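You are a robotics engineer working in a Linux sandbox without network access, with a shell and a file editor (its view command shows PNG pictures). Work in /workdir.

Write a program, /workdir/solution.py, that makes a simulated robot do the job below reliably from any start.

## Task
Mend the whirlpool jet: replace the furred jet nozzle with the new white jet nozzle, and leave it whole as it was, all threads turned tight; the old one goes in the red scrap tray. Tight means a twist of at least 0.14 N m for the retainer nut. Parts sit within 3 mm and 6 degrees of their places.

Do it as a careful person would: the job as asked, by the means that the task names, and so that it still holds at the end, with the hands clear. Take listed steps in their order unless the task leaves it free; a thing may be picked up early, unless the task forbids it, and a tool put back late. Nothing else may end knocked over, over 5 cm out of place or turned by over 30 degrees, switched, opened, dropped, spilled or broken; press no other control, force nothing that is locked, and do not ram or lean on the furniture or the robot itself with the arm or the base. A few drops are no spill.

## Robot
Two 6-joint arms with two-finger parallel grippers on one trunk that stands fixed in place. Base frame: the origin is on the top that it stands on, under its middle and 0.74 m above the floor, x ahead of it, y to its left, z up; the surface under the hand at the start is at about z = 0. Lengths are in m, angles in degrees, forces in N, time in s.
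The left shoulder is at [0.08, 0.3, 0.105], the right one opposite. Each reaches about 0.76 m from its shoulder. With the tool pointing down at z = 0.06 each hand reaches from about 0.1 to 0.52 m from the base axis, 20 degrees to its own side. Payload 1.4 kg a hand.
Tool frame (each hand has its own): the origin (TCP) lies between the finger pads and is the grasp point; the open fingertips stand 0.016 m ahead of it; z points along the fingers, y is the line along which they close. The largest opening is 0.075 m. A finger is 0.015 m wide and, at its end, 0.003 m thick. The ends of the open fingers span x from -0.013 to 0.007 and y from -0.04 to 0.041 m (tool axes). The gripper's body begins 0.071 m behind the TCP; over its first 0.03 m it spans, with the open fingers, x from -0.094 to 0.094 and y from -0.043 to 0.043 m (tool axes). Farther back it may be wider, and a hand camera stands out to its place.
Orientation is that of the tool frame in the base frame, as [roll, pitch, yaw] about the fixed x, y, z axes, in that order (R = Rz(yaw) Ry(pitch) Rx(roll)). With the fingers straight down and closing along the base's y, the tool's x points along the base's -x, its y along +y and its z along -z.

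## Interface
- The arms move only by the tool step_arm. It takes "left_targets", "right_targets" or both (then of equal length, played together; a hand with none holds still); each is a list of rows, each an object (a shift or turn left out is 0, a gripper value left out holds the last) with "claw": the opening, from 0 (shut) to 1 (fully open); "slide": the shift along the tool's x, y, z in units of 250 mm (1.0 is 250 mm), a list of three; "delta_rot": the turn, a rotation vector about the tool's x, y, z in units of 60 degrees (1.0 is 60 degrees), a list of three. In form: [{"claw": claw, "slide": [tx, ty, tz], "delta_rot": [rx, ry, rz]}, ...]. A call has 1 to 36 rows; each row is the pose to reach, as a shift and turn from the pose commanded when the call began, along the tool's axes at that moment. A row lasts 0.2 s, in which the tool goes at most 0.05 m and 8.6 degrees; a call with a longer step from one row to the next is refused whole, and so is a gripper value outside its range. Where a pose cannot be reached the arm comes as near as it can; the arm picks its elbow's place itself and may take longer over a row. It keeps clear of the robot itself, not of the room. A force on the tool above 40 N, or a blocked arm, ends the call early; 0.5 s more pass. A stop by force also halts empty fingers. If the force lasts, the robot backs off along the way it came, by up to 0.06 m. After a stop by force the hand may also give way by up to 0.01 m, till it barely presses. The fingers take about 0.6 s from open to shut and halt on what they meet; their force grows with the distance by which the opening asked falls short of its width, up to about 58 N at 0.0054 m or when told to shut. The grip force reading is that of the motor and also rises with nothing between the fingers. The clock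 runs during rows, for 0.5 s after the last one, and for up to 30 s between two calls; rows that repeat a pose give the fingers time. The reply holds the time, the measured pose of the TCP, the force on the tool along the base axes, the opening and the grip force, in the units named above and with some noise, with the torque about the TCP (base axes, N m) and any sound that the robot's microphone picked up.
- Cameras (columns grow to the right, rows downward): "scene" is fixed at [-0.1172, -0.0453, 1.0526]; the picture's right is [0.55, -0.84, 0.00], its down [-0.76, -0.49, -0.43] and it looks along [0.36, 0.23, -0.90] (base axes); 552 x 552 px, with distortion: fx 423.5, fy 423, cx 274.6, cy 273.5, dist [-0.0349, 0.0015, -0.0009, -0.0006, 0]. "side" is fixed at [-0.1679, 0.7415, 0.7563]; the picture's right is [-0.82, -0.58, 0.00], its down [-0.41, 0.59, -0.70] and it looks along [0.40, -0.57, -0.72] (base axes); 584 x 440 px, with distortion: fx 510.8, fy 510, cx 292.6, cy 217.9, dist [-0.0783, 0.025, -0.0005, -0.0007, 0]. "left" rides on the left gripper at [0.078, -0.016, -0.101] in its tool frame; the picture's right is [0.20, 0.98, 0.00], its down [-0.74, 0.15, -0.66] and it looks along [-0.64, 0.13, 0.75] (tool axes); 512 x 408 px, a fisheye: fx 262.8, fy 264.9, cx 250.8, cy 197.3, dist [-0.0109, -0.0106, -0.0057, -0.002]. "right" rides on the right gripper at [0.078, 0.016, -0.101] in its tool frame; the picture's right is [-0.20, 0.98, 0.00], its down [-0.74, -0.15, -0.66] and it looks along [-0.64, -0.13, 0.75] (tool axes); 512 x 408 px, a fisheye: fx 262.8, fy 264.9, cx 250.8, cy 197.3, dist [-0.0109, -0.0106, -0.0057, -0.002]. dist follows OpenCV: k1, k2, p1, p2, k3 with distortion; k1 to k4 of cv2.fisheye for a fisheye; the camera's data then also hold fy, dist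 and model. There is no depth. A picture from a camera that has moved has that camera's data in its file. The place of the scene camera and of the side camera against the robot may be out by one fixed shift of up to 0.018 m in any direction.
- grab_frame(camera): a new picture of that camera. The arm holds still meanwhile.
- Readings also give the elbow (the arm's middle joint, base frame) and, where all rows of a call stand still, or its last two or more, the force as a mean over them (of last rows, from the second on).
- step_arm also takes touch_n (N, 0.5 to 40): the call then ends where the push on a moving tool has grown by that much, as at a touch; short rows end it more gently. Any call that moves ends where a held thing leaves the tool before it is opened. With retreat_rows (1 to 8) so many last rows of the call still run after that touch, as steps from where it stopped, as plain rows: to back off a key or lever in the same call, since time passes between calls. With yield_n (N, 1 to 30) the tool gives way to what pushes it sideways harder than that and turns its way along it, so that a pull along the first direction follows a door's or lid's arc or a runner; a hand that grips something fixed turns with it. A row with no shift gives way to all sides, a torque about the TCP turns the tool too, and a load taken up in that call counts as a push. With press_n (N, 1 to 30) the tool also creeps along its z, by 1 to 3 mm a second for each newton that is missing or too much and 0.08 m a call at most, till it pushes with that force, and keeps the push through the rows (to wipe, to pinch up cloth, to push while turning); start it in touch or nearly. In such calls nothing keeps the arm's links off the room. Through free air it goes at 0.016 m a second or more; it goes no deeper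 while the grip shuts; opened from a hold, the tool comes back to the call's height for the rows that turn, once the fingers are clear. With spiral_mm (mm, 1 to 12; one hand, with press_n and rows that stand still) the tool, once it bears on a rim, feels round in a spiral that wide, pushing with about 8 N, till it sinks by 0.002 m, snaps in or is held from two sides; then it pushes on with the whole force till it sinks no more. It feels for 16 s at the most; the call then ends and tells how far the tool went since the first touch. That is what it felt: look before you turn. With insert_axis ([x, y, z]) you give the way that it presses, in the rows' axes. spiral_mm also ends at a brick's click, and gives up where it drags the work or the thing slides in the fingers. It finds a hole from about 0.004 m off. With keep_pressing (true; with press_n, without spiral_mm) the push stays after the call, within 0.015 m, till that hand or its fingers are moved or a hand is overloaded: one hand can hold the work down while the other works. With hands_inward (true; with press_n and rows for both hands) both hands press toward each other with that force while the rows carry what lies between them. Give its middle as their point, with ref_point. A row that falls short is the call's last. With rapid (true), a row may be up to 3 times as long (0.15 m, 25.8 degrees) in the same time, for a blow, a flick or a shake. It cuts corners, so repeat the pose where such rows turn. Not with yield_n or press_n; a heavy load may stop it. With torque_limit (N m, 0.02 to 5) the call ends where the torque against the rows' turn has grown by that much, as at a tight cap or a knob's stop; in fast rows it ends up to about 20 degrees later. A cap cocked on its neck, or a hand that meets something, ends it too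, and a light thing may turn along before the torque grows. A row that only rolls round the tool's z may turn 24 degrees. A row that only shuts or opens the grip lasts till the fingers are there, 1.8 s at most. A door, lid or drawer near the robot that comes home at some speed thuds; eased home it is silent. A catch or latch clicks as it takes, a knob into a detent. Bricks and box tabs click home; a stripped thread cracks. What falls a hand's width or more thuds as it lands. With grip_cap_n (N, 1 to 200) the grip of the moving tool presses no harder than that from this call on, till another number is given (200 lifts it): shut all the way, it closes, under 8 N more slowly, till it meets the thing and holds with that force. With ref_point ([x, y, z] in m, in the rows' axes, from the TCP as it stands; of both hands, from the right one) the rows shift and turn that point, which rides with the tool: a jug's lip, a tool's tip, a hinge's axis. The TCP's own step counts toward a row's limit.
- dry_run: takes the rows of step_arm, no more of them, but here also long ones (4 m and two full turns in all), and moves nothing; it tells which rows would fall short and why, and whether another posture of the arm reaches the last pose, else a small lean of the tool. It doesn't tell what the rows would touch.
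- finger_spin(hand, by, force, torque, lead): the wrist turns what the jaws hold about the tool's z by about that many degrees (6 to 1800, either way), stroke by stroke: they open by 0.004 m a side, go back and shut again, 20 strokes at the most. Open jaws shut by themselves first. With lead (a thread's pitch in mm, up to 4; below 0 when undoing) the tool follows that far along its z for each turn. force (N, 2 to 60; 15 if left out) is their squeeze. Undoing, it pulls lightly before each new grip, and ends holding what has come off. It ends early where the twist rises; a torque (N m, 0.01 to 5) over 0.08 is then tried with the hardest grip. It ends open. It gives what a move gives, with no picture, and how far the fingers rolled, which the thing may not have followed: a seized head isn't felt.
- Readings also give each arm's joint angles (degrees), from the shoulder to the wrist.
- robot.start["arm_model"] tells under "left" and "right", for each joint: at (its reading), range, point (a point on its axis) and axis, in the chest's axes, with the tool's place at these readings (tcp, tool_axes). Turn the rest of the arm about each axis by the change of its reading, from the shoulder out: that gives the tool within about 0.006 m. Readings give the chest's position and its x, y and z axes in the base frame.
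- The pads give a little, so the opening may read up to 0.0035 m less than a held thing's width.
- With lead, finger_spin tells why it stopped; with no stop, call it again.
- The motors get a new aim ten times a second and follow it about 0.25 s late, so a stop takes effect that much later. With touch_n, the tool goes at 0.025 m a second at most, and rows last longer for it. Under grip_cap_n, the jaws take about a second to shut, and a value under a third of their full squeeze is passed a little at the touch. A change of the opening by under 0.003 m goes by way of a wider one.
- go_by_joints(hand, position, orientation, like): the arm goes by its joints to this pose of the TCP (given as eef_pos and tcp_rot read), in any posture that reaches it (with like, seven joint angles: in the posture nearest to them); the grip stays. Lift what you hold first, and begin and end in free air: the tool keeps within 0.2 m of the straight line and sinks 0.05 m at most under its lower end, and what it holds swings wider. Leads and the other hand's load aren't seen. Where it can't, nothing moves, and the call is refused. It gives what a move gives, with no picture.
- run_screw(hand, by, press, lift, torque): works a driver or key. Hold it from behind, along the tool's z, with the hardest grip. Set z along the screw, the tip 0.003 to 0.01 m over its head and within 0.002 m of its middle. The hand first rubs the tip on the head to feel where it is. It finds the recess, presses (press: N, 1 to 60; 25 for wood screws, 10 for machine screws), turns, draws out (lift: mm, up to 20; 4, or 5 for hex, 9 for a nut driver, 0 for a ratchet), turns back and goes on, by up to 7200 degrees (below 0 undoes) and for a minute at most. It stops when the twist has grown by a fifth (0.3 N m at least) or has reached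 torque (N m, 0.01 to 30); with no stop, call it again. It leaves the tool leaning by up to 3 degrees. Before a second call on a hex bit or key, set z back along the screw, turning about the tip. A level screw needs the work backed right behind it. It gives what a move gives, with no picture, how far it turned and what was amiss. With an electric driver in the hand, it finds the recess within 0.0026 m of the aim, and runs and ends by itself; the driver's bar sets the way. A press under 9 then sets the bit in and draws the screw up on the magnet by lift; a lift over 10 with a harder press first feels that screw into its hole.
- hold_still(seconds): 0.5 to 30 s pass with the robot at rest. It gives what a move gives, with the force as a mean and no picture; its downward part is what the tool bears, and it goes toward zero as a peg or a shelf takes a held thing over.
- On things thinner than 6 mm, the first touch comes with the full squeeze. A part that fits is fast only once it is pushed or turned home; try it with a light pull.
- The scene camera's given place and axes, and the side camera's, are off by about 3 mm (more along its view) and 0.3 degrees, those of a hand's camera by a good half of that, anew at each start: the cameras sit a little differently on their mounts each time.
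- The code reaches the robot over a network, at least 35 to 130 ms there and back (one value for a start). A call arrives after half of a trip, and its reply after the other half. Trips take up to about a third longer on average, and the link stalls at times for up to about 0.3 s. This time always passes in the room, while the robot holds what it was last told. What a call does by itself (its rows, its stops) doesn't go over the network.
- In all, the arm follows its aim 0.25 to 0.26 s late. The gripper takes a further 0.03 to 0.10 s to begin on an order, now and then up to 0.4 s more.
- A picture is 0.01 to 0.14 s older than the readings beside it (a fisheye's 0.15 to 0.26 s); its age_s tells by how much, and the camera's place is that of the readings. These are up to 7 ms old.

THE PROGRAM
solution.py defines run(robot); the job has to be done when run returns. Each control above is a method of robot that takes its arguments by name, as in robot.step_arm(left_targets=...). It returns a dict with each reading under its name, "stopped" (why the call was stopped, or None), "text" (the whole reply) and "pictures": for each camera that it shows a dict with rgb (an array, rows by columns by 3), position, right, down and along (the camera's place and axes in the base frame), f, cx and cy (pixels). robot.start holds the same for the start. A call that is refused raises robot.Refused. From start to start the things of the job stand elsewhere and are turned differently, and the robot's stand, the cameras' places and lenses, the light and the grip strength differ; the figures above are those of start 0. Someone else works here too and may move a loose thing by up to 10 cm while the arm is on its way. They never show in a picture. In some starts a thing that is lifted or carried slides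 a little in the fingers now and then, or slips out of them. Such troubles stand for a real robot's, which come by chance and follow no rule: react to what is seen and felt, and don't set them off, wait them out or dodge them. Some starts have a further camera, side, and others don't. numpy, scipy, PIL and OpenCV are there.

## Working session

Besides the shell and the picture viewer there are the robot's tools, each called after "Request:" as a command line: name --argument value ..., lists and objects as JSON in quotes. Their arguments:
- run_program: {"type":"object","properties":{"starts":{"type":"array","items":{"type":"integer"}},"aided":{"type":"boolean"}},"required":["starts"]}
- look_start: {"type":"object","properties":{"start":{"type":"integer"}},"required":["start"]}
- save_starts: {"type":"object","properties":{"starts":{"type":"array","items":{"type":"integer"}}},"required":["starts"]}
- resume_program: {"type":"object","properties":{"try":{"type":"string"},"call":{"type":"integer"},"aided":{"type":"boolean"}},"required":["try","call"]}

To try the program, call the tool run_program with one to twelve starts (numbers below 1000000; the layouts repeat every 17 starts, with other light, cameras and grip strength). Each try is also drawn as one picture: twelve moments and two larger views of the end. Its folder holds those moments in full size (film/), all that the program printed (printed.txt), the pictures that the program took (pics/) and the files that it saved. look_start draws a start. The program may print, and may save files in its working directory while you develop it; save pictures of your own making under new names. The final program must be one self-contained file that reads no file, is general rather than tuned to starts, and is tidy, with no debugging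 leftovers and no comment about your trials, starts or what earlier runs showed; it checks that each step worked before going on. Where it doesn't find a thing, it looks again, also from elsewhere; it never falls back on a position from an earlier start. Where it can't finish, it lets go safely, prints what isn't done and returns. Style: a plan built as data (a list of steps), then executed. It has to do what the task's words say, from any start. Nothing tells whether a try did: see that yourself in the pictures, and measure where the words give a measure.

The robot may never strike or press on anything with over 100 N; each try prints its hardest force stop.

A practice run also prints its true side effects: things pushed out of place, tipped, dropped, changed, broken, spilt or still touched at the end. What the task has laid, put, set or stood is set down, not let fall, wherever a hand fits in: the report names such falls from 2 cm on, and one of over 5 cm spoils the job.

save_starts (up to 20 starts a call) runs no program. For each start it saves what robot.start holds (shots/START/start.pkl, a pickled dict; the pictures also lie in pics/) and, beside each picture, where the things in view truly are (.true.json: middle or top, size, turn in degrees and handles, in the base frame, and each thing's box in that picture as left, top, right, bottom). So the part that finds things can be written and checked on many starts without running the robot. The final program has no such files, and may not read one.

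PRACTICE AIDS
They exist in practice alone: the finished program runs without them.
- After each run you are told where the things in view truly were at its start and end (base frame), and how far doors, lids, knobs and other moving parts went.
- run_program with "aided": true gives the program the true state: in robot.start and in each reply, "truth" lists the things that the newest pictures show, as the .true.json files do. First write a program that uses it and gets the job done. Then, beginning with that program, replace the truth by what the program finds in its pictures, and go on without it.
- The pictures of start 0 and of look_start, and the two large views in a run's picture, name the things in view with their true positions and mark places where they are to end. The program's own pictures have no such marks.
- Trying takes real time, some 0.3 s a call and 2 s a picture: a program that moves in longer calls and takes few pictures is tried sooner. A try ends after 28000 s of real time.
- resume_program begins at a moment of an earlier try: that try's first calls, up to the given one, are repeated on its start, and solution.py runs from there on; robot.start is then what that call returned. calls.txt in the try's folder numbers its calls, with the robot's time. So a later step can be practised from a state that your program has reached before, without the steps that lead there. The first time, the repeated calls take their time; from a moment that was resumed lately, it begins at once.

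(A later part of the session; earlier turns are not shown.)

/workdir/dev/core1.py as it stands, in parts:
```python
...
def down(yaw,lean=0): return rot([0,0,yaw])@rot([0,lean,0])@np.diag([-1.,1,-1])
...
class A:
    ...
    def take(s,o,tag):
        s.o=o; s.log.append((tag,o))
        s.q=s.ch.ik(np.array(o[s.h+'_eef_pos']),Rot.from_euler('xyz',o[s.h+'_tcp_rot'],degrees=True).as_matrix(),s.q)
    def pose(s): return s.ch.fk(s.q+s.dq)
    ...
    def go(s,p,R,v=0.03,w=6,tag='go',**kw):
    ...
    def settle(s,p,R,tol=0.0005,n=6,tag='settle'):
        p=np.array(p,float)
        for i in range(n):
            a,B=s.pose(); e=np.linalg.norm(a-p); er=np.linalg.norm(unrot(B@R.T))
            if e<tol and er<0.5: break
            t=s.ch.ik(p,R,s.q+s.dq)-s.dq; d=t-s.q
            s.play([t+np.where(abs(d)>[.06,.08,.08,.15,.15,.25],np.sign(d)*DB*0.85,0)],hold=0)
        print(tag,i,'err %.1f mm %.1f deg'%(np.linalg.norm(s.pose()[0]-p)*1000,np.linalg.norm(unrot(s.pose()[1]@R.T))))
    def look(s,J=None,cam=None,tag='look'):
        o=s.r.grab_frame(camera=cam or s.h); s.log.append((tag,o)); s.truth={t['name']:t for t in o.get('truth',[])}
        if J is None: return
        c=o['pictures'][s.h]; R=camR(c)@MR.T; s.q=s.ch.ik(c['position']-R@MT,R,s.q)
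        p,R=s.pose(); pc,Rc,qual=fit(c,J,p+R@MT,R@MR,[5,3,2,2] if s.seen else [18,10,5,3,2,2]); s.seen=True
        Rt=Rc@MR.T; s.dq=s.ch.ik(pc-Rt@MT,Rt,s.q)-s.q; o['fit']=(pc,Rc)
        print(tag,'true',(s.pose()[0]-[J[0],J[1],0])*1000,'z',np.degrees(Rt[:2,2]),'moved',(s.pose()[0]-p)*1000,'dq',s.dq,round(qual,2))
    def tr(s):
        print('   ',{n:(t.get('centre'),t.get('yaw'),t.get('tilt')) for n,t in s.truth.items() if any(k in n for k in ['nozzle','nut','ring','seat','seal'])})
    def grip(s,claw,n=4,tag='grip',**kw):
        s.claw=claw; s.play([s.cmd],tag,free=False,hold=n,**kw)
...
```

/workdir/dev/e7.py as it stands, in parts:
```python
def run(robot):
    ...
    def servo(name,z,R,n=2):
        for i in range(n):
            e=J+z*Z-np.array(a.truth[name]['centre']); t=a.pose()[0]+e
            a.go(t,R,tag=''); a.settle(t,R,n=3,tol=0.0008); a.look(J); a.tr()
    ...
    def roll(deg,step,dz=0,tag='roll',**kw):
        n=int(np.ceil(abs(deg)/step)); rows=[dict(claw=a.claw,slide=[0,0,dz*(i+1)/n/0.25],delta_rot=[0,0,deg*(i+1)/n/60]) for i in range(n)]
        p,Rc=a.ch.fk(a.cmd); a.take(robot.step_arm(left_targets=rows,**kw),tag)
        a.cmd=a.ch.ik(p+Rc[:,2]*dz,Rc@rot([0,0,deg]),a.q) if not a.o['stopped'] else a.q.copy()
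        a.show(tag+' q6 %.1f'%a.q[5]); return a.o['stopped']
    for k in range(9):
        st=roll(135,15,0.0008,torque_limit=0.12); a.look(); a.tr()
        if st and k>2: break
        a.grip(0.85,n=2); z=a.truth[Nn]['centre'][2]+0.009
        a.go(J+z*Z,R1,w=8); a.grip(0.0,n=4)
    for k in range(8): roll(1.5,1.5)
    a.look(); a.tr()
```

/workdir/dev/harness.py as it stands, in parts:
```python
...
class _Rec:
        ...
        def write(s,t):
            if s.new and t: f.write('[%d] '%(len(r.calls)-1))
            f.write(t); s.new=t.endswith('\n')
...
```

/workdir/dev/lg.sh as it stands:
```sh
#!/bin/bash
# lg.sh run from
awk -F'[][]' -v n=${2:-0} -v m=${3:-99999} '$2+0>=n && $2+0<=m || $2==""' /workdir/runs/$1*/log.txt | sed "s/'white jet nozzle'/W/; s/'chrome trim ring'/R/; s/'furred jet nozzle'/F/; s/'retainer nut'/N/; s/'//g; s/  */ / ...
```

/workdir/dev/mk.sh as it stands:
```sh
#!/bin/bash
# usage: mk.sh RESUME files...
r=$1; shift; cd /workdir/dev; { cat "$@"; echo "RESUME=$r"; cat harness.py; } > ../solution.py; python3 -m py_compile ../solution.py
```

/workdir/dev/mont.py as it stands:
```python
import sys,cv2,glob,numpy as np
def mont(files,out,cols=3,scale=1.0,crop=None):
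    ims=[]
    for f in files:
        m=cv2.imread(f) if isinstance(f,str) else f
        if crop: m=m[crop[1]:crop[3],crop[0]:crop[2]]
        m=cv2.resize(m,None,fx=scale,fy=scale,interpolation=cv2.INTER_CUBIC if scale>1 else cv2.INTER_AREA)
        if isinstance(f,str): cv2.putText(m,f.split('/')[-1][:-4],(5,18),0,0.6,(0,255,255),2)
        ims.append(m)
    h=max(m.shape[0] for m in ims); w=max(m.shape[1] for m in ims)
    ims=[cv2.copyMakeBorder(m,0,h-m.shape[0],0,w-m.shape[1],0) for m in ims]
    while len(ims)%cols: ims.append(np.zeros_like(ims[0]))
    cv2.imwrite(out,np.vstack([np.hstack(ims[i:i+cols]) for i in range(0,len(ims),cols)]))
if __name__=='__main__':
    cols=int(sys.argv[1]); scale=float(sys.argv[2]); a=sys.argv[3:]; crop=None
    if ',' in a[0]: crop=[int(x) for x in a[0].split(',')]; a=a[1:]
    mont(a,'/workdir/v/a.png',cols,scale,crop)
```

```bash
cd /workdir; dev/lg.sh 008 235 | sed 's/R: ([^)]*),//; s/F: ([^)]*)//; s/seat ring: ([^)]*),//; s/ dq .*\]//; s/lag [^F]*//' | cut -c1-200
```

```text
[238] settle 2 err 0.7 mm 0.3 deg
[239] look true [ 4.53 -1.1 120.09] z [ 0.53 -0.07] moved [ 2.02 0.19 -1.01] 0.9
[239] {W: ([0.281,0.137,0.098],-72.0,1),N: ([0.201,0.006,0.011],-80.0,0),}
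[243] settle 2 err 0.7 mm 0.2 deg
[244] look true [ 4.91 -2.15 119.18] z [ 0.6 -0.36] moved [ 2.27 -1.62 -0.32] 0.9
[244] {W: ([0.279,0.138,0.097],-72.0,1),N: ([0.201,0.006,0.011],-80.0,0),}
[245] go t 326.4 p [286.9 135.1 111.7] z [ 0.3 -0.1] F [-0.41,-0.05,2.66] T [0.04,0.04,0.0] w 0.014 16.7 
[246] {W: ([0.279,0.138,0.09],-72.0,2),N: ([0.201,0.006,0.011],-80.0,0),}
[247] go t 327.9 p [286.3 133.9 107. ] z [ 0.4 -0.2] F [2.35,-0.72,2.77] T [0.03,0.05,-0.06] w 0.014 16.2 
[248] {W: ([0.28,0.137,0.085],-72.0,2),N: ([0.201,0.006,0.011],-80.0,0),}
[249] go t 329.4 p [287.6 134.3 104.8] z [ 0.6 -0.3] F [1.94,-1.3,4.68] T [0.06,-0.08,0.0] w 0.014 16.3 
[250] {W: ([0.28,0.137,0.083],-72.0,1),N: ([0.201,0.006,0.011],-80.0,0),}
[251] grip t 331.2 p [287.6 134.4 104.5] z [ 0.6 -0.3] F [0.71,-1.05,3.19] T [0.08,-0.02,0.03] w 0.0376 0.0 
[252] go t 332.6 p [281.1 138. 138.3] z [ 0.1 -0.1] F [0.7,0.7,-4.0] T [0.01,-0.07,-0.04] w 0.0376 0.1 
[253] look true [ -0.59 1.79 137.8 ] z [-0.16 0.03] moved [-0.88 0.83 -0.37] 0.95
[253] {W: ([0.28,0.137,0.083],-72.0,0),N: ([0.201,0.006,0.011],-80.0,0),}
[254] go t 335.0 p [199. 2.7 133.1] z [-0.2 -0. ] F [-3.2,5.3,-2.7] T [-0.03,0.08,0.06] w 0.0747 0.0 
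[255] go t 337.0 p [205.3 11.9 20.6] z [-0.1 -0.1] F [-0.8,-2.0,2.3] T [0.03,0.12,0.06] w 0.0747 0.0 
[258] settle 2 err 0.6 mm 0.6 deg
[259] grip t 342.6 p [201.4 5.2 20.9] z [-0.1 -0. ] F [-2.79,4.16,-0.24] T [-0.03,0.05,0.03] w 0.0469 28.1 
[260] {W: ([0.28,0.137,0.083],-72.0,0),N: ([0.2,0.006,0.011],-80.0,0),}
[261] go t 344.3 p [203. 2.9 128.7] z [-0.4 0.4] F [-2.0,5.5,-3.9] T [-0.05,-0.02,0.07] w 0.0469 28.3 
[262] go t 348.1 p [280. 136.3 131.2] z [-0.4 1. ] F [6.1,-3.4,2.9] T [-0.04,0.07,-0.05] w 0.0469 28.6 
[263] look true [ -5.58 -2.67 132.21] z [-1.05 1.21] moved [-5.07 -1.88 1.31] 0.77
[263] {W: ([0.28,0.137,0.083],-72.0,0),N: ([0.275,0.133,0.119],8.0,1),}
[265] settle 1 err 0.7 mm 0.1 deg
[266] look true [ -1.55 1.81 128.14] z [0.19 0.07] moved [-0.71 0.36 -0.56] 0.78
[266] {W: ([0.28,0.137,0.083],-72.0,0),N: ([0.28,0.138,0.116],9.0,1),}
[269] settle 2 err 0.5 mm 0.2 deg
[270] look true [ -0.25 2.12 128.94] z [ 0.18 -0.15] moved [1.77 0.76 1.62] 0.79
[270] {W: ([0.28,0.137,0.083],-72.0,0),N: ([0.281,0.138,0.115],8.0,1),}
[274] settle 2 err 3.2 mm 0.9 deg
[275] look true [ -4.96 2.23 101.54] z [-1.16 0.41] moved [-0.91 -0.78 -4.95] 0.79
[275] {W: ([0.279,0.137,0.083],-73.0,0),N: ([0.276,0.138,0.092],8.0,0),}
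[276] go t 358.1 p [275. 139.1 95.4] z [-0.5 0.1] F [6.07,-2.81,2.17] T [-0.01,0.08,-0.03] w 0.0469 28.3 
[277] {W: ([0.279,0.137,0.083],-73.0,2),N: ([0.276,0.139,0.086],8.0,1),}
[278] go t 359.6 p [274.7 138.9 95.1] z [-0.1 -0. ] F [5.99,-2.2,4.51] T [0.01,0.01,-0.03] w 0.0469 28.3 
[279] {W: ([0.279,0.138,0.083],-73.0,2),N: ([0.276,0.139,0.086],8.0,1),}
[280] go t 361.3 p [274.7 139.2 94.9] z [-0. -0.2] F [4.44,-1.6,10.22] T [-0.02,-0.08,0.02] w 0.0469 27.7 
[281] {W: ([0.279,0.137,0.083],-73.0,2),N: ([0.276,0.139,0.086],8.0,1),}
[282] roll q6 -61.9 t 364.6 p [276.5 136.9 89.5] z [ 0.5 -0.8] F [3.8,-4.5,5.3] T [-0.01,-0.05,0.04] w 0.0469 28.6 
[283] {W: ([0.28,0.138,0.083],-76.0,0),N: ([0.28,0.137,0.08],-122.0,0),}
[284] grip t 366.1 p [275.6 138.7 87.5] z [-0.1 -0.3] F [2.14,-2.31,2.83] T [0.05,0.05,0.1] w 0.0637 0.1 
Traceback (most recent call last):
 File "solution.py",line 208,in run
 try: _run(r)
 ~~~~^^^
 File "solution.py",line 177,in run
 a.go(J+z*Z,R1,w=8); a.grip(0.0,n=4)
 ~~~~^^^^^^^^^^^^^^
 File "solution.py",line 82,in go
 s.play(Q,tag,**kw)
 ~~~~~~^^^^^^^^^^^^
 File "solution.py",line 68,in play
 File "solution.py",line 193,in f
 else: o=getattr(s.robot,name)(**kw)
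 ~~~~~~~~~~~~~~~~~~~~~^^^^^^
Refused: row 1 steps farther than a row can; nothing moved
```

```bash
cd /workdir/dev && python3 - <<'EOF'
s=open('e7.py').read()
s=s.replace("a.go(J+z*Z,R1,w=8); a.grip(0.0,n=4)","roll(-135 if not st else -(135-5),22,tag='back'); a.go(J+z*Z,R1,tag=''); a.grip(0.0,n=3,tag='')")
s=s.replace("    for k in range(8): roll(1.5,1.5)\n    a.look(); a.tr()\n","""    for k in range(8): roll(1.5,1.5)
    a.look(); a.tr()
    a.grip(1.0); a.go(J+0.135*Z,R,v=0.015); a.look(J); a.tr()
    P=np.array(a.truth[Rn]['centre']); P[2]=0
    a.go(P+0.13*Z,RP); a.go(P+0.06*Z,RP); a.go(P+0.025*Z,RP,v=0.02); a.settle(P+0.025*Z,RP,n=3)
    a.grip(0.0,grip_cap_n=30,n=4); a.look(); a.tr(); a.go(P+0.14*Z,RP); a.go(J+0.14*Z,R); a.look(J); a.tr()
    servo(Rn,0.112,R)
    t=a.pose()[0]
    for dz in [0.015,0.03,0.036,0.04,0.044,0.048]:
        a.go(t-dz*Z,R,v=0.003,free=False,hold=2); a.look(); a.tr()
    a.grip(1.0); a.go(J+0.14*Z,R,v=0.015); a.look(J); a.tr()
""")
open('e8.py','w').write(s)
EOF
./mk.sh "('008_start3',284)" core1.py e8.py
```

```text
(no output)
```

Request:
resume_program --try "008_start3" --call 284 --aided true

```text
start 3: the program ran to its end; ended at 461 s after 58 calls; force stops 0; side effects: none; picture: runs/009_start3/film.png
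truly, at the start (base frame, m): white jet nozzle middle [0.293, 0.019, 0.018], turned -87.0 degrees; retainer nut middle [0.28, 0.137, 0.074], turned -90.0 degrees; chrome trim ring middle [0.28, 0.137, 0.073], turned -90.0 degrees; furred jet nozzle middle [0.28, 0.137, 0.083], turned -90.0 degrees; jet scrap top [0.265, 0.294, 0.004], turned -87.0 degrees; white mosaic tile middle [0.358, -0.238, 0.006], turned -87.0 degrees; green mosaic tile middle [0.438, -0.238, 0.006], turned -88.0 degrees; green mosaic tile middle [0.278, -0.238, 0.006], turned -95.0 degrees; red scrap tray middle [0.265, 0.294, 0.013], turned -87.0 degrees; blue mosaic tile middle [0.358, -0.153, 0.006], turned -86.0 degrees; blue mosaic tile middle [0.438, -0.153, 0.006], turned -92.0 degrees; drain leaflet middle [0.594, -0.393, 0.133], turned -90.0 degrees; jet leaflet middle [0.53, 0.126, 0.133], turned -80.0 degrees; white mosaic tile middle [0.278, -0.153, 0.006], turned -93.0 degrees; drain cover middle [0.41, -0.483, 0.004], turned -90.0 degrees; spacer block middle [0.195, -0.253, 0.007], turned 0.0 degrees
truly, at the end (base frame, m): white jet nozzle middle [0.28, 0.138, 0.083], turned -79.0 degrees; retainer nut middle [0.28, 0.137, 0.074], turned -100.0 degrees; chrome trim ring middle [0.16, 0.097, 0.017], turned -114.0 degrees; furred jet nozzle middle [0.264, 0.29, 0.022], turned -53.0 degrees; jet scrap top [0.265, 0.294, 0.004], turned -87.0 degrees; white mosaic tile middle [0.358, -0.238, 0.006], turned -87.0 degrees; green mosaic tile middle [0.438, -0.238, 0.006], turned -88.0 degrees; red scrap tray middle [0.265, 0.294, 0.013], turned -87.0 degrees; green mosaic tile middle [0.278, -0.238, 0.006], turned -95.0 degrees; blue mosaic tile middle [0.358, -0.153, 0.006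], turned -86.0 degrees; blue mosaic tile middle [0.438, -0.153, 0.006], turned -92.0 degrees; drain leaflet middle [0.594, -0.393, 0.133], turned -90.0 degrees; white mosaic tile middle [0.278, -0.153, 0.006], turned -93.0 degrees; drain cover middle [0.41, -0.483, 0.004], turned -90.0 degrees; spacer block middle [0.195, -0.253, 0.007], turned 0.0 degrees; jet leaflet middle [0.53, 0.126, 0.133], turned -80.0 degrees
Traceback (most recent call last):
Refused: row 1 steps farther than a row can; nothing moved
```

```bash
cd /workdir; dev/lg.sh 009 285 | grep -v back | sed 's/R: (.0.16,[^)]*),//; s/F: ([^)]*)//; s/seat ring: ([^)]*),//; s/ dq .*\]//; s/lag [^F]*//; s/ z \[[^]]*\]//' | cut -c1-200
```

```text
[288] roll q6 -60.8 t 378.7 p [277.3 137. 89.1] F [1.5,-3.3,1.0] T [-0.08,-0.67,0.1] w 0.0484 26.3 
[289] {W: ([0.28,0.138,0.083],-78.0,0),N: ([0.28,0.137,0.079],105.0,0),}
[290] grip t 380.3 p [280.2 137.1 94.8] F [1.39,-2.28,-1.76] T [-0.02,0.09,0.05] w 0.0633 0.1 
[294] roll q6 -63.3 t 389.4 p [277.6 137.9 88.9] F [3.1,-4.6,0.5] T [0.1,-0.06,0.13] w 0.0471 27.3 
[295] {W: ([0.28,0.138,0.083],-78.0,0),N: ([0.28,0.137,0.078],-30.0,0),}
[296] grip t 391.3 p [277.9 138.2 88.6] F [0.08,-0.46,-0.01] T [0.0,-0.03,-0.02] w 0.0642 0.0 
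[300] roll q6 -62.2 t 400.3 p [277. 138.6 85.3] F [4.6,-4.0,1.1] T [0.2,0.09,0.05] w 0.048 28.0 
[301] {W: ([0.28,0.138,0.083],-78.0,0),N: ([0.28,0.137,0.078],-161.0,0),}
[302] grip t 401.8 p [278.5 138. 86.8] F [3.74,-3.18,0.48] T [-0.02,0.02,0.13] w 0.0642 0.0 
[306] roll q6 -61.8 t 410.8 p [277.4 137.5 87.1] F [2.4,-3.6,-0.7] T [-0.07,-0.56,0.11] w 0.0479 28.9 
[307] {W: ([0.28,0.138,0.083],-78.0,0),N: ([0.28,0.137,0.077],66.0,0),}
[308] grip t 412.3 p [280.5 137.1 91.6] F [2.8,-2.65,-0.34] T [-0.01,0.12,0.03] w 0.0643 0.1 
[312] roll q6 -61.7 t 420.8 p [276.6 136.7 85.1] F [2.5,-3.2,0.2] T [-0.14,-0.3,0.11] w 0.0472 25.8 
[313] {W: ([0.28,0.138,0.083],-78.0,0),N: ([0.28,0.137,0.076],-63.0,0),}
[314] grip t 422.3 p [280.5 133.9 85.1] F [4.09,-3.36,1.03] T [0.03,0.06,0.08] w 0.0642 0.1 
[318] roll q6 -61.6 t 431.7 p [277.3 137.4 83.3] F [2.1,-4.3,-0.3] T [0.06,-0.6,0.1] w 0.0483 29.3 
[319] {W: ([0.28,0.138,0.083],-78.0,0),N: ([0.28,0.137,0.076],164.0,0),}
[320] grip t 433.2 p [276.8 136.9 83.1] F [-0.29,0.32,-0.17] T [0.0,-0.02,-0.06] w 0.0632 0.0 ["left hand out of reach,approached as far as the arm can: row 1 (row 1: the arm cant take that pose from 
[324] roll q6 -59.2 t 442.0 p [277.3 136.1 85.4] F [0.8,-4.5,0.4] T [-0.11,-0.75,0.1] w 0.0478 26.3 
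[325] {W: ([0.28,0.138,0.083],-78.0,0),N: ([0.28,0.137,0.075],40.0,0),}
[326] grip t 443.5 p [278.5 135.6 86.4] F [2.11,-2.74,0.21] T [-0.01,0.07,0.06] w 0.0641 0.0 
[330] roll q6 -63.4 t 452.1 p [276.7 137. 82.8] F [-0.4,1.8,0.1] T [-0.14,0.09,-0.21] w 0.0471 28.8 stopped in row 9 (left hand): the torque grew by the amount asked; the commanded pose is now the mea
[331] {W: ([0.28,0.138,0.083],-79.0,0),N: ([0.28,0.137,0.074],-93.0,0),}
[332] roll q6 -63.3 t 453.0 p [276.3 136.4 82.8] F [2.6,-0.8,1.7] T [-0.03,0.22,-0.09] w 0.0471 28.6 
[333] roll q6 -63.5 t 453.8 p [276.3 136.3 82.8] F [2.3,-0.5,1.2] T [-0.06,0.08,0.05] w 0.0471 28.6 
[334] roll q6 -63.8 t 454.6 p [276.5 136.4 82.9] F [1.2,-1.4,0.6] T [0.04,-0.02,0.27] w 0.0471 29.2 
[335] roll q6 -64.6 t 455.4 p [276.6 136.4 82.9] F [3.2,-4.3,1.7] T [-0.05,-0.46,0.29] w 0.0471 29.1 
[336] roll q6 -65.5 t 456.1 p [276.5 136.3 82.9] F [0.4,-0.7,0.8] T [-0.31,-0.79,0.32] w 0.0471 29.0 
[337] roll q6 -67.5 t 456.9 p [276.5 136.4 82.8] F [4.2,-6.1,2.3] T [0.19,-0.16,0.31] w 0.0471 28.9 
[338] roll q6 -69.0 t 457.7 p [276.4 136.4 82.8] F [4.7,-5.2,3.5] T [0.39,0.24,0.3] w 0.0471 28.5 
[339] roll q6 -70.2 t 458.5 p [276.3 136.6 82.8] F [3.1,-3.2,2.7] T [-0.08,-0.22,0.36] w 0.0471 29.2 
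[340] {W: ([0.28,0.138,0.083],-79.0,0),N: ([0.28,0.137,0.074],-100.0,0),}
[341] grip t 460.4 p [276.5 137.3 81.4] F [4.85,-3.81,1.79] T [0.04,0.05,0.06] w 0.075 0.0 
 File "solution.py",line 217,in run
 try: _run(r)
 ~~~~^^^
 File "solution.py",line 180,in run
 a.grip(1.0); a.go(J+0.135*Z,R,v=0.015); a.look(J); a.tr()
 ~~~~^^^^^^^^^^^^^^^^^^^^^
 File "solution.py",line 82,in go
 s.play(Q,tag,**kw)
 ~~~~~~^^^^^^^^^^^^
 File "solution.py",line 68,in play
 ~~~~~~~~~~~~^^^^^^^^^^^^^^^^^^^^^^^^^^^^^^
 File "solution.py",line 202,in f
 else: o=getattr(s.robot,name)(**kw)
 ~~~~~~~~~~~~~~~~~~~~~^^^^^^
 ~~~~~~~~~~~~^^
Refused: row 1 steps farther than a row can; nothing moved
```

```bash
cd /workdir; python3 -c "
import pickle,glob
c=pickle.load(open(glob.glob('runs/009*/calls.pkl')[0],'rb'))
for i in [320,330]: print([l for l in c[i][2]['text'].split('\n') if not l.startswith(('right','chest'))], c[i][2]['stopped'])
print(c[320][1]); print([(i,o.get('heard')) for i,(n,k,o) in enumerate(c) if 'heard' in o['text']])
print(c[319][2]['truth'][:5])
"
```

```text
['t: 433.2', 'left_eef_pos: [0.2773, 0.1376, 0.0833]', 'left_tcp_rot: [-176.8, 2.2, 72.7]', 'left_force: [0.0, -0.4, -1.4]', 'left_mean force: [-0.29, 0.32, -0.17]', 'left_torque: [0.0, -0.02, -0.06]', 'left_grip_width: 0.0632', 'left_finger_force: 0.0', 'left_joint angles: [43.1, 6.1, 0.0, 107.4, 68.4, 86.6, -64.4]', 'left_elbow: [0.0954, 0.2678, 0.3684]', "left hand out of reach, approached as far as the arm can: row 1 (row 1: the arm can't take that pose from this posture; short by 0.0 m and 3.0 degrees)", "left joints allow a turn about the tool's z of: [50.0, -190.0]"] None
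['t: 452.1', 'left_eef_pos: [0.2772, 0.1376, 0.0831]', 'left_tcp_rot: [-177.7, 3.5, 74.2]', 'left_force: [-0.4, 1.8, 0.1]', 'left_torque: [-0.14, 0.09, -0.21]', 'left_grip_width: 0.0471', 'left_finger_force: 28.8', 'left_joint angles: [42.5, 5.0, 0.0, 108.4, 67.1, 85.8, -63.3]', 'left_elbow: [0.091, 0.2707, 0.3665]', "left joints allow a turn about the tool's z of: [50.0, -190.0]", 'stopped in row 9 (left hand): the torque grew by the amount asked; the commanded pose is now the measured one'] stopped in row 9 (left hand): the torque grew by the amount asked; the commanded pose is now the measured one
{'left_targets': [{'claw': 0.85, 'slide': [np.float64(0.0), np.float64(0.0), np.float64(0.0)], 'delta_rot': [np.float64(0.0), np.float64(0.0), np.float64(0.0)]}, {'claw': 0.85, 'slide': [np.float64(0.0), np.float64(0.0), np.float64(0.0)], 'delta_rot': [np.float64(0.0), np.float64(0.0), np.float64(0.0)]}, {'claw': 0.85, 'slide': [np.float64(0.0), np.float64(0.0), np.float64(0.0)], 'delta_rot': [np.float64(0.0), np.float64(0.0), np.float64(0.0)]}]}
[(19, 'pop')]
[{'name': 'white jet nozzle', 'centre': [0.28, 0.138, 0.083], 'size': [0.026, 0.026, 0.036], 'yaw': -78.0, 'tilt': 0, 'foot_top_z': [0.065, 0.101]}, {'name': 'retainer nut', 'centre': [0.28, 0.137, 0.076], 'size': [0.049, 0.049, 0.021], 'yaw': 164.0, 'tilt': 0, 'foot_top_z': [0.065, 0.086]}, {'name': 'chrome trim ring', 'centre': [0.16, 0.097, 0.017], 'size': [0.064, 0.064, 0.034], 'yaw': -114.0, 'tilt': 0, 'foot_top_z': [0.0, 0.034]}, {'name': 'furred jet nozzle', 'centre': [0.264, 0.29, 0.022], 'size': [0.026, 0.026, 0.036], 'yaw': -53.0, 'tilt': 0, 'foot_top_z': [0.004, 0.04]}, {'name': 'jet scrap', 'top': [0.265, 0.294, 0.004], 'size': [0.079, 0.114], 'yaw': -87.0}]
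```

```bash
cd /workdir/dev && python3 - <<'EOF'
s=open('e8.py').read()
s=s.replace("    a.grip(1.0); a.go(J+0.135*Z,R,v=0.015); a.look(J); a.tr()\n    P=","""    for k in range(14):
        roll(4,2)
        if k%3==2: a.look(); a.tr()
        if 'heard' in a.o['text'] or abs(a.o['left_torque'][2])>1.2: break
    a.grip(1.0); a.cmd=a.q.copy(); a.go(J+0.135*Z,R,v=0.015,w=5,rapid=True); a.look(J); a.tr()
    P=""")
open('e9.py','w').write(s)
EOF
./mk.sh "('009_start3',340)" core1.py e9.py
```

```text
(no output)
```

Request:
resume_program --try "009_start3" --call 340 --aided true

```text
start 3: the program ran to its end; ended at 527 s after 56 calls; force stops 0; side effects: none; picture: runs/010_start3/film.png
truly, at the start (base frame, m): white jet nozzle middle [0.293, 0.019, 0.018], turned -87.0 degrees; retainer nut middle [0.28, 0.137, 0.074], turned -90.0 degrees; chrome trim ring middle [0.28, 0.137, 0.073], turned -90.0 degrees; furred jet nozzle middle [0.28, 0.137, 0.083], turned -90.0 degrees; jet scrap top [0.265, 0.294, 0.004], turned -87.0 degrees; white mosaic tile middle [0.358, -0.238, 0.006], turned -87.0 degrees; green mosaic tile middle [0.438, -0.238, 0.006], turned -88.0 degrees; green mosaic tile middle [0.278, -0.238, 0.006], turned -95.0 degrees; red scrap tray middle [0.265, 0.294, 0.013], turned -87.0 degrees; blue mosaic tile middle [0.358, -0.153, 0.006], turned -86.0 degrees; blue mosaic tile middle [0.438, -0.153, 0.006], turned -92.0 degrees; drain leaflet middle [0.594, -0.393, 0.133], turned -90.0 degrees; jet leaflet middle [0.53, 0.126, 0.133], turned -80.0 degrees; white mosaic tile middle [0.278, -0.153, 0.006], turned -93.0 degrees; drain cover middle [0.41, -0.483, 0.004], turned -90.0 degrees; spacer block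 middle [0.195, -0.253, 0.007], turned 0.0 degrees
truly, at the end (base frame, m): white jet nozzle middle [0.28, 0.138, 0.083], turned -79.0 degrees; retainer nut middle [0.28, 0.137, 0.074], turned -104.0 degrees; chrome trim ring middle [0.278, 0.139, 0.086], turned -104.0 degrees; furred jet nozzle middle [0.264, 0.29, 0.022], turned -53.0 degrees; jet scrap top [0.265, 0.294, 0.004], turned -87.0 degrees; white mosaic tile middle [0.358, -0.238, 0.006], turned -87.0 degrees; green mosaic tile middle [0.438, -0.238, 0.006], turned -88.0 degrees; green mosaic tile middle [0.278, -0.238, 0.006], turned -95.0 degrees; blue mosaic tile middle [0.358, -0.153, 0.006], turned -86.0 degrees; blue mosaic tile middle [0.438, -0.153, 0.006], turned -92.0 degrees; red scrap tray middle [0.265, 0.294, 0.013], turned -87.0 degrees; drain leaflet middle [0.594, -0.393, 0.133], turned -90.0 degrees; white mosaic tile middle [0.278, -0.153, 0.006], turned -93.0 degrees; drain cover middle [0.41, -0.483, 0.004], turned -90.0 degrees; spacer block middle [0.195, -0.253, 0.007], turned 0.0 degrees; spacer block middle [0.195, -0.353, 0.007], turned 0.0 degrees
```

```bash
cd /workdir; dev/lg.sh 010 341 | grep -v back | sed 's/R: (.0.16,[^)]*),//; s/F: ([^)]*)//; s/seat ring: ([^)]*),//; s/ dq .*\]//; s/lag [^F]*//; s/ z \[[^]]*\]//; s/W: ([^)]*),//' | cut -c1-200
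```

```text
[341] roll q6 -74.3 t 463.9 p [276.5 136.8 83. ] F [3.3,-5.3,3.5] T [0.29,0.0,0.26] w 0.0471 28.5 
[342] roll q6 -75.5 t 464.9 p [276.6 137.3 82.6] F [4.6,-6.8,1.5] T [0.23,0.22,0.96] w 0.0469 29.4 
[343] roll q6 -77.7 t 466.0 p [276.5 137.2 82.6] F [3.5,-6.4,3.0] T [0.21,0.07,1.13] w 0.0472 31.2 
[344] {N: ([0.28,0.137,0.074],-104.0,0),}
[345] roll q6 -81.4 t 467.1 p [275.7 136.1 82.4] F [2.8,-6.1,1.5] T [0.1,-0.14,1.07] w 0.0478 33.2 
[346] roll q6 -87.3 t 468.6 p [274.1 134.8 82.8] F [3.3,-5.2,2.4] T [0.1,-0.11,0.9] w 0.0479 30.4 
[347] roll q6 -92.0 t 469.6 p [272.5 133.9 82.7] F [2.1,-5.1,2.4] T [0.03,-0.15,0.5] w 0.0479 30.3 
[348] {N: ([0.28,0.137,0.074],-104.0,0),}
[349] roll q6 -96.9 t 470.8 p [270.5 133.7 82.7] F [1.7,-5.6,3.1] T [0.2,-0.05,0.59] w 0.0467 28.4 
[350] roll q6 -100.1 t 471.8 p [269.5 133.7 82.8] F [1.8,-5.9,3.2] T [0.2,-0.1,0.72] w 0.0466 26.7 
[351] roll q6 -103.7 t 472.8 p [268.8 133.3 82.7] F [1.0,-6.4,2.2] T [0.1,-0.13,0.82] w 0.0469 27.4 
[352] {N: ([0.28,0.137,0.074],-104.0,0),}
[353] roll q6 -111.4 t 474.4 p [264.9 134.1 82.3] F [0.8,-4.0,3.3] T [-0.12,-0.02,0.27] w 0.0436 28.8 
[354] roll q6 -115.1 t 475.5 p [263.2 134.3 82.4] F [-0.4,-4.5,4.0] T [-0.02,0.04,0.29] w 0.0426 27.7 
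[355] roll q6 -115.7 t 476.5 p [262.8 134.3 82.4] F [0.0,-4.0,4.3] T [0.07,0.12,0.28] w 0.0422 25.7 [left hand out of reach,approached as far as the arm can: row 2 (row 2: joint 6 at its end (1 is at 
[356] {N: ([0.28,0.137,0.074],-104.0,0),}
[357] roll q6 -115.7 t 477.6 p [262.2 133.3 82.2] F [1.6,-3.1,2.8] T [-0.04,0.05,0.26] w 0.0424 26.0 [left hand out of reach,approached as far as the arm can: row 2 (row 2: joint 6 at its end (1 is at
[358] roll q6 -115.8 t 478.6 p [261.8 133. 82.2] F [2.4,-2.6,3.7] T [-0.09,0.11,0.26] w 0.0424 25.9 [left hand out of reach,approached as far as the arm can: row 2 (row 2: joint 6 at its end (1 is at 
[359] grip t 480.0 p [261.1 133.7 82.2] F [0.01,0.18,-0.11] T [-0.04,0.01,0.01] w 0.0747 0.2 [left hand out of reach,approached as far as the arm can: row 1 (row 1: joint 6 at its end (1 is at the sho
[360] go t 485.8 p [290.7 137.1 136.2] F [-7.0,4.6,-4.5] T [-0.12,0.06,-0.04] w 0.0747 0.0 
[361] look true [ 11.95 1.02 139.85] moved [1.67 1.5 3.71] 0.98
[361] {N: ([0.28,0.137,0.074],-104.0,0),}
[362] go t 487.8 p [161.1 95.8 128.7] F [4.4,-5.9,3.1] T [0.08,-0.01,-0.09] w 0.0747 0.0 
[363] go t 489.2 p [159.9 97.3 59.4] F [2.3,0.0,3.5] T [0.03,0.11,-0.06] w 0.0747 0.1 
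[364] go t 490.4 p [157.1 100.6 27.1] F [-1.9,-0.9,3.9] T [0.02,-0.33,0.06] w 0.0746 0.0 
[367] settle 2 err 4.2 mm 0.9 deg
[368] grip t 495.4 p [166.8 86.5 22.2] F [-1.51,-0.08,3.84] T [0.0,-0.15,0.03] w 0.0515 27.8 
[369] {N: ([0.28,0.137,0.074],-104.0,0),}
[370] go t 497.1 p [166. 88.9 136.8] F [1.2,0.9,-4.0] T [-0.06,0.0,-0.06] w 0.0515 27.5 
[371] go t 498.9 p [281.7 140.1 140.8] F [-5.8,3.5,-4.3] T [-0.11,0.01,-0.02] w 0.0497 28.2 
[372] look true [ 2.32 2.25 139.91] moved [ 1.08 -0.96 -0.92] 0.74
[372] {N: ([0.28,0.137,0.074],-104.0,0),R: ([0.268,0.148,0.137],-93.0,3),}
[376] settle 2 err 1.5 mm 0.2 deg
[377] look true [ 12.86 -7.29 116.06] moved [0.71 1.17 1.15] 0.72
[377] {N: ([0.28,0.137,0.074],-104.0,0),R: ([0.279,0.139,0.112],-94.0,3),}
[380] settle 2 err 0.6 mm 0.1 deg
[381] look true [ 12.51 -7.03 115.16] moved [-1.19 2.24 -0.53] 0.68
[381] {N: ([0.28,0.137,0.074],-104.0,0),R: ([0.28,0.138,0.112],-94.0,4),}
[382] go t 507.4 p [293.2 130.1 106.2] F [6.33,-3.03,7.81] T [-0.04,0.05,0.03] w 0.0497 28.8 
[383] {N: ([0.28,0.137,0.074],-104.0,0),R: ([0.28,0.138,0.103],-94.0,3),}
[384] go t 510.1 p [292.5 130.3 104.7] F [4.79,-1.99,16.98] T [-0.07,-0.04,0.06] w 0.0497 27.7 
[385] {N: ([0.28,0.137,0.074],-104.0,0),R: ([0.279,0.138,0.101],-94.0,1),}
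[386] go t 513.0 p [292.5 130.6 104.2] F [3.42,-1.48,20.36] T [-0.16,-0.02,0.09] w 0.0497 28.2 
[387] {N: ([0.28,0.137,0.074],-104.0,0),R: ([0.278,0.138,0.101],-94.0,2),}
[388] go t 516.2 p [292.2 130.4 103.7] F [0.82,-0.12,21.02] T [-0.17,-0.06,0.04] w 0.0497 27.7 
[389] {N: ([0.28,0.137,0.074],-104.0,0),R: ([0.278,0.139,0.101],-94.0,2),}
[390] go t 519.5 p [291.9 130.6 103.4] F [1.64,0.22,23.65] T [-0.18,-0.1,-0.03] w 0.0497 27.6 
[391] {N: ([0.28,0.137,0.074],-104.0,0),R: ([0.278,0.139,0.1],-94.0,3),}
[392] go t 523.2 p [291.1 131.3 102.4] F [1.27,0.11,25.24] T [-0.15,-0.08,-0.02] w 0.0497 28.1 
[393] {N: ([0.28,0.137,0.074],-104.0,0),R: ([0.278,0.139,0.1],-94.0,3),}
[394] grip t 525.1 p [289.2 133.6 73.9] F [0.66,-0.34,11.34] T [0.05,-0.13,-0.02] w 0.0747 0.1 
[395] go t 526.9 p [279.3 138.5 138.3] F [0.0,1.5,-4.0] T [-0.04,-0.05,-0.06] w 0.0747 0.1 
[396] look true [ 1.14 -1.32 137.81] moved [ 2.72 -2.76 -0.37] 0.85
[396] {N: ([0.28,0.137,0.074],-104.0,0),R: ([0.278,0.139,0.086],-104.0,12),}
```

```bash
cd /workdir; dev/lg.sh 010 360 368 | cut -c1-220;  python3 dev/mont.py 3 1 $(ls runs/010*/pics/*left.png | sed -n '5p;6p;7p;9p;15p;16p')
```

```text
[360] go t 485.8 p [290.7 137.1 136.2] z [0.3 0. ] lag [-0.5 0.8 -0.9 0.7 0.8 0.6] F [-7.0,4.6,-4.5] T [-0.12,0.06,-0.04] w 0.0747 0.0 
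[361] look true [ 11.95 1.02 139.85] z [ 0.7 -0.14] moved [1.67 1.5 3.71] dq [ 1.53 -1.15 0.69 -0.93 2.78 -0.04] 0.98
[361] {W: ([0.28,0.138,0.083],-79.0,0),N: ([0.28,0.137,0.074],-104.0,0),R: ([0.16,0.097,0.017],-114.0,0),F: ([0.264,0.29,0.022],-53.0,0)}
[362] go t 487.8 p [161.1 95.8 128.7] z [-0.5 0. ] lag [ 0.5 -0.8 0.9 -0.7 -0.8 0.6] F [4.4,-5.9,3.1] T [0.08,-0.01,-0.09] w 0.0747 0.0 
[363] go t 489.2 p [159.9 97.3 59.4] z [0.5 0.3] lag [ 0.5 0.8 0.9 -0.6 0.8 0.7] F [2.3,0.0,3.5] T [0.03,0.11,-0.06] w 0.0747 0.1 
[364] go t 490.4 p [157.1 100.6 27.1] z [-0.6 0.9] lag [-0.5 0.8 0.9 -0.6 -0.8 -0.6] F [-1.9,-0.9,3.9] T [0.02,-0.33,0.06] w 0.0746 0.0 
[367] settle 2 err 4.2 mm 0.9 deg
[368] grip t 495.4 p [166.8 86.5 22.2] z [ 1.3 -2.8] lag [-0.1 0.7 0.5 3.7 0.2 0.6] F [-1.51,-0.08,3.84] T [0.0,-0.15,0.03] w 0.0515 27.8 
```

View /workdir/v/a.png

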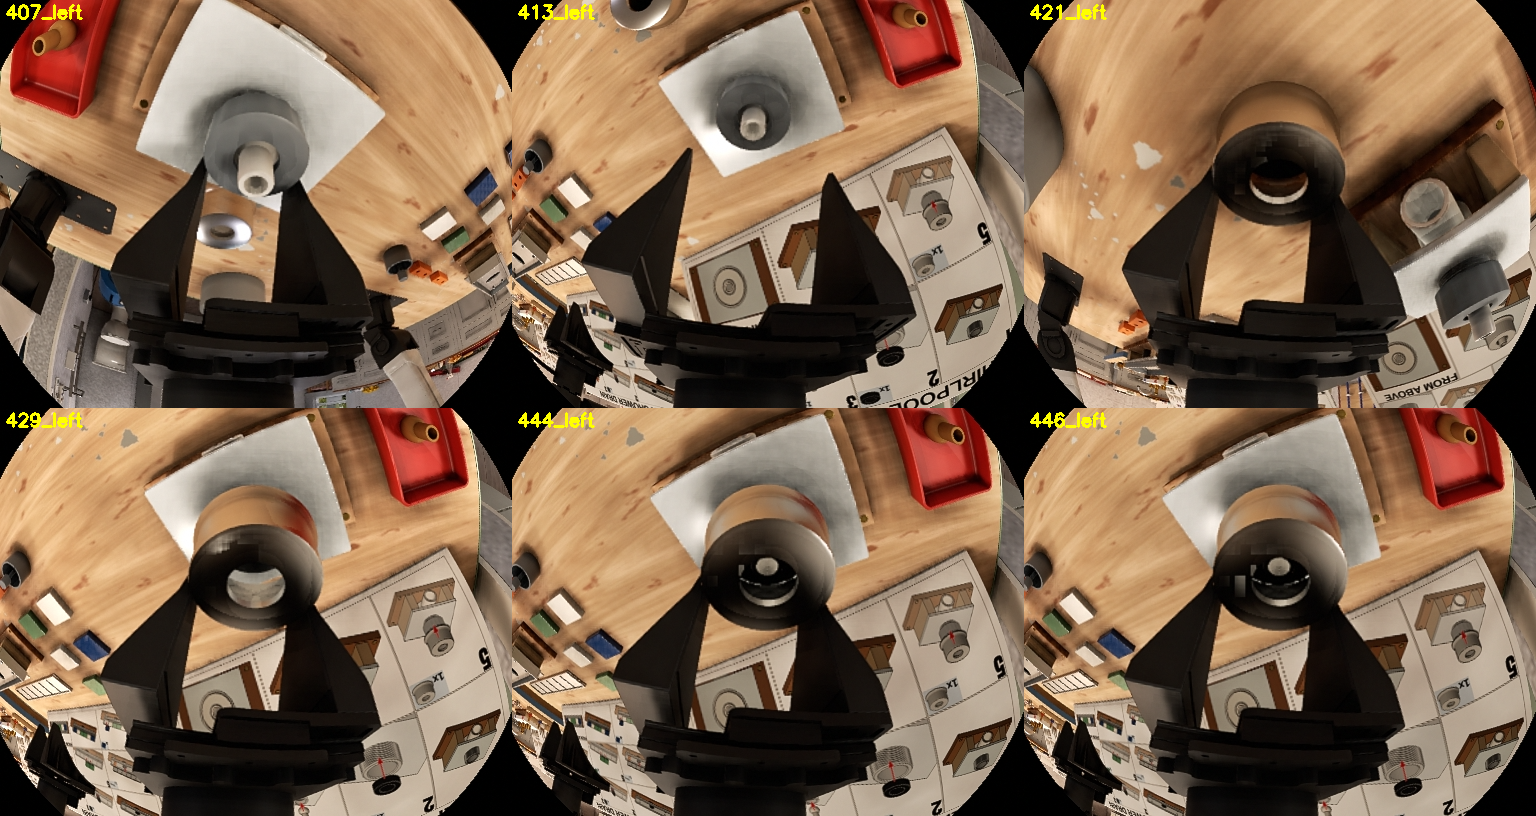

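```bash
cd /workdir/dev && cat > e10.py <<'EOF'
def run(robot):
    a=A(robot); b=A(robot,'right')
    a.go([0.3,0.25,0.16],down(0)); a.go([0.27,0.10,0.15],down(-43),w=5)
    b.take(a.o,'x'); b.go([0.33,-0.25,0.17],down(20),w=5); b.go([0.27,-0.06,0.2],down(90,-25),w=5)
    for y in [0,-45,-90,45]:
        a.go([0.27,0.10,0.15],down(y),w=5); a.look(cam='right'); a.look(cam='scene')
    a.claw=0.3; a.go([0.27,0.10,0.15],down(-90),w=5); a.look(cam='right')
EOF
./mk.sh None core1.py e10.py
```

```text
(no output)
```

Request:
run_program --starts '[8,9]' --aided true

```text
start 8: the program ran to its end; ended at 27 s after 18 calls; force stops 0; side effects: none; picture: runs/011_start8/film.png
truly, at the start (base frame, m): white jet nozzle middle [0.252, 0.084, 0.018], turned -63.0 degrees; retainer nut middle [0.23, 0.287, 0.074], turned -90.0 degrees; chrome trim ring middle [0.23, 0.287, 0.073], turned -90.0 degrees; furred jet nozzle middle [0.23, 0.287, 0.083], turned -90.0 degrees; jet scrap top [0.225, 0.439, 0.004], turned -74.0 degrees; jet leaflet middle [0.5, 0.282, 0.133], turned -80.0 degrees; drain cover middle [0.36, -0.333, 0.004], turned -90.0 degrees; drain leaflet middle [0.544, -0.243, 0.133], turned -90.0 degrees; green mosaic tile middle [0.388, -0.088, 0.006], turned -88.0 degrees; white mosaic tile middle [0.308, -0.088, 0.006], turned -87.0 degrees; red scrap tray middle [0.225, 0.439, 0.013], turned -74.0 degrees; green mosaic tile middle [0.228, -0.088, 0.006], turned -95.0 degrees; spacer block middle [0.145, -0.203, 0.007], turned 0.0 degrees; blue mosaic tile middle [0.388, -0.003, 0.006], turned -92.0 degrees; blue mosaic tile middle [0.308, -0.003, 0.006], turned -86.0 degrees; spacer block middle [0.145, -0.103, 0.007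], turned 0.0 degrees
truly, at the end (base frame, m): white jet nozzle middle [0.252, 0.084, 0.018], turned -63.0 degrees; retainer nut middle [0.23, 0.287, 0.074], turned -90.0 degrees; chrome trim ring middle [0.23, 0.287, 0.073], turned -90.0 degrees; furred jet nozzle middle [0.23, 0.287, 0.083], turned -90.0 degrees; jet scrap top [0.225, 0.439, 0.004], turned -74.0 degrees; white mosaic tile middle [0.228, -0.003, 0.006], turned -93.0 degrees; blue mosaic tile middle [0.308, -0.003, 0.006], turned -86.0 degrees; hair basket middle [0.15, -0.003, 0.023], turned -90.0 degrees; white mosaic tile middle [0.308, -0.088, 0.006], turned -87.0 degrees; green mosaic tile middle [0.228, -0.088, 0.006], turned -95.0 degrees; blue mosaic tile middle [0.388, -0.003, 0.006], turned -92.0 degrees; green mosaic tile middle [0.388, -0.088, 0.006], turned -88.0 degrees; spacer block middle [0.145, -0.103, 0.007], turned 0.0 degrees; spacer block middle [0.145, -0.203, 0.007], turned 0.0 degrees; jet leaflet middle [0.5, 0.282, 0.133], turned -80.0 degrees; drain leaflet middle [0.544, -0.243, 0.133], turned -90.0 degrees

start 9: the program ran to its end; ended at 26 s after 18 calls; force stops 0; side effects: none; picture: runs/011_start9/film.png
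truly, at the start (base frame, m): white jet nozzle middle [0.141, 0.162, 0.018], turned -163.0 degrees; chrome trim ring middle [0.23, 0.187, 0.073], turned -90.0 degrees; furred jet nozzle middle [0.23, 0.187, 0.083], turned -90.0 degrees; jet scrap top [0.192, 0.364, 0.004], turned -86.0 degrees; drain leaflet middle [0.544, -0.343, 0.133], turned -90.0 degrees; green mosaic tile middle [0.388, -0.188, 0.006], turned -88.0 degrees; jet leaflet middle [0.505, 0.18, 0.133], turned -84.0 degrees; white mosaic tile middle [0.308, -0.188, 0.006], turned -87.0 degrees; drain cover middle [0.36, -0.433, 0.004], turned -90.0 degrees; blue mosaic tile middle [0.388, -0.103, 0.006], turned -92.0 degrees; green mosaic tile middle [0.228, -0.188, 0.006], turned -95.0 degrees; blue mosaic tile middle [0.308, -0.103, 0.006], turned -86.0 degrees; red scrap tray middle [0.192, 0.364, 0.013], turned -86.0 degrees; spacer block middle [0.145, -0.303, 0.007], turned 0.0 degrees; white mosaic tile middle [0.228, -0.103, 0.006], turned -93.0 degrees; spacer block middle [0.145, -0.203, 0.007], turned 0.0 degrees
truly, at the end (base frame, m): white jet nozzle middle [0.141, 0.162, 0.018], turned -163.0 degrees; chrome trim ring middle [0.23, 0.187, 0.073], turned -90.0 degrees; furred jet nozzle middle [0.23, 0.187, 0.083], turned -90.0 degrees; jet scrap top [0.192, 0.364, 0.004], turned -86.0 degrees; white mosaic tile middle [0.228, -0.103, 0.006], turned -93.0 degrees; blue mosaic tile middle [0.308, -0.103, 0.006], turned -86.0 degrees; hair basket middle [0.15, -0.103, 0.023], turned -90.0 degrees; blue mosaic tile middle [0.388, -0.103, 0.006], turned -92.0 degrees; green mosaic tile middle [0.228, -0.188, 0.006], turned -95.0 degrees; white mosaic tile middle [0.308, -0.188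, 0.006], turned -87.0 degrees; jet leaflet middle [0.505, 0.18, 0.133], turned -84.0 degrees; green mosaic tile middle [0.388, -0.188, 0.006], turned -88.0 degrees; spacer block middle [0.145, -0.203, 0.007], turned 0.0 degrees; red scrap tray middle [0.192, 0.364, 0.013], turned -86.0 degrees; spacer block middle [0.145, -0.303, 0.007], turned 0.0 degrees; drain leaflet middle [0.544, -0.343, 0.133], turned -90.0 degrees
```

```bash
cd /workdir; ls runs; python3 dev/mont.py 3 1 $(ls runs/011*/pics/*right.png | tail -5)
```

```text
002_start3
003_start3
004_start3
005_start3
006_start3
007_start3
008_start3
009_start3
010_start3
011_start8
011_start9
```

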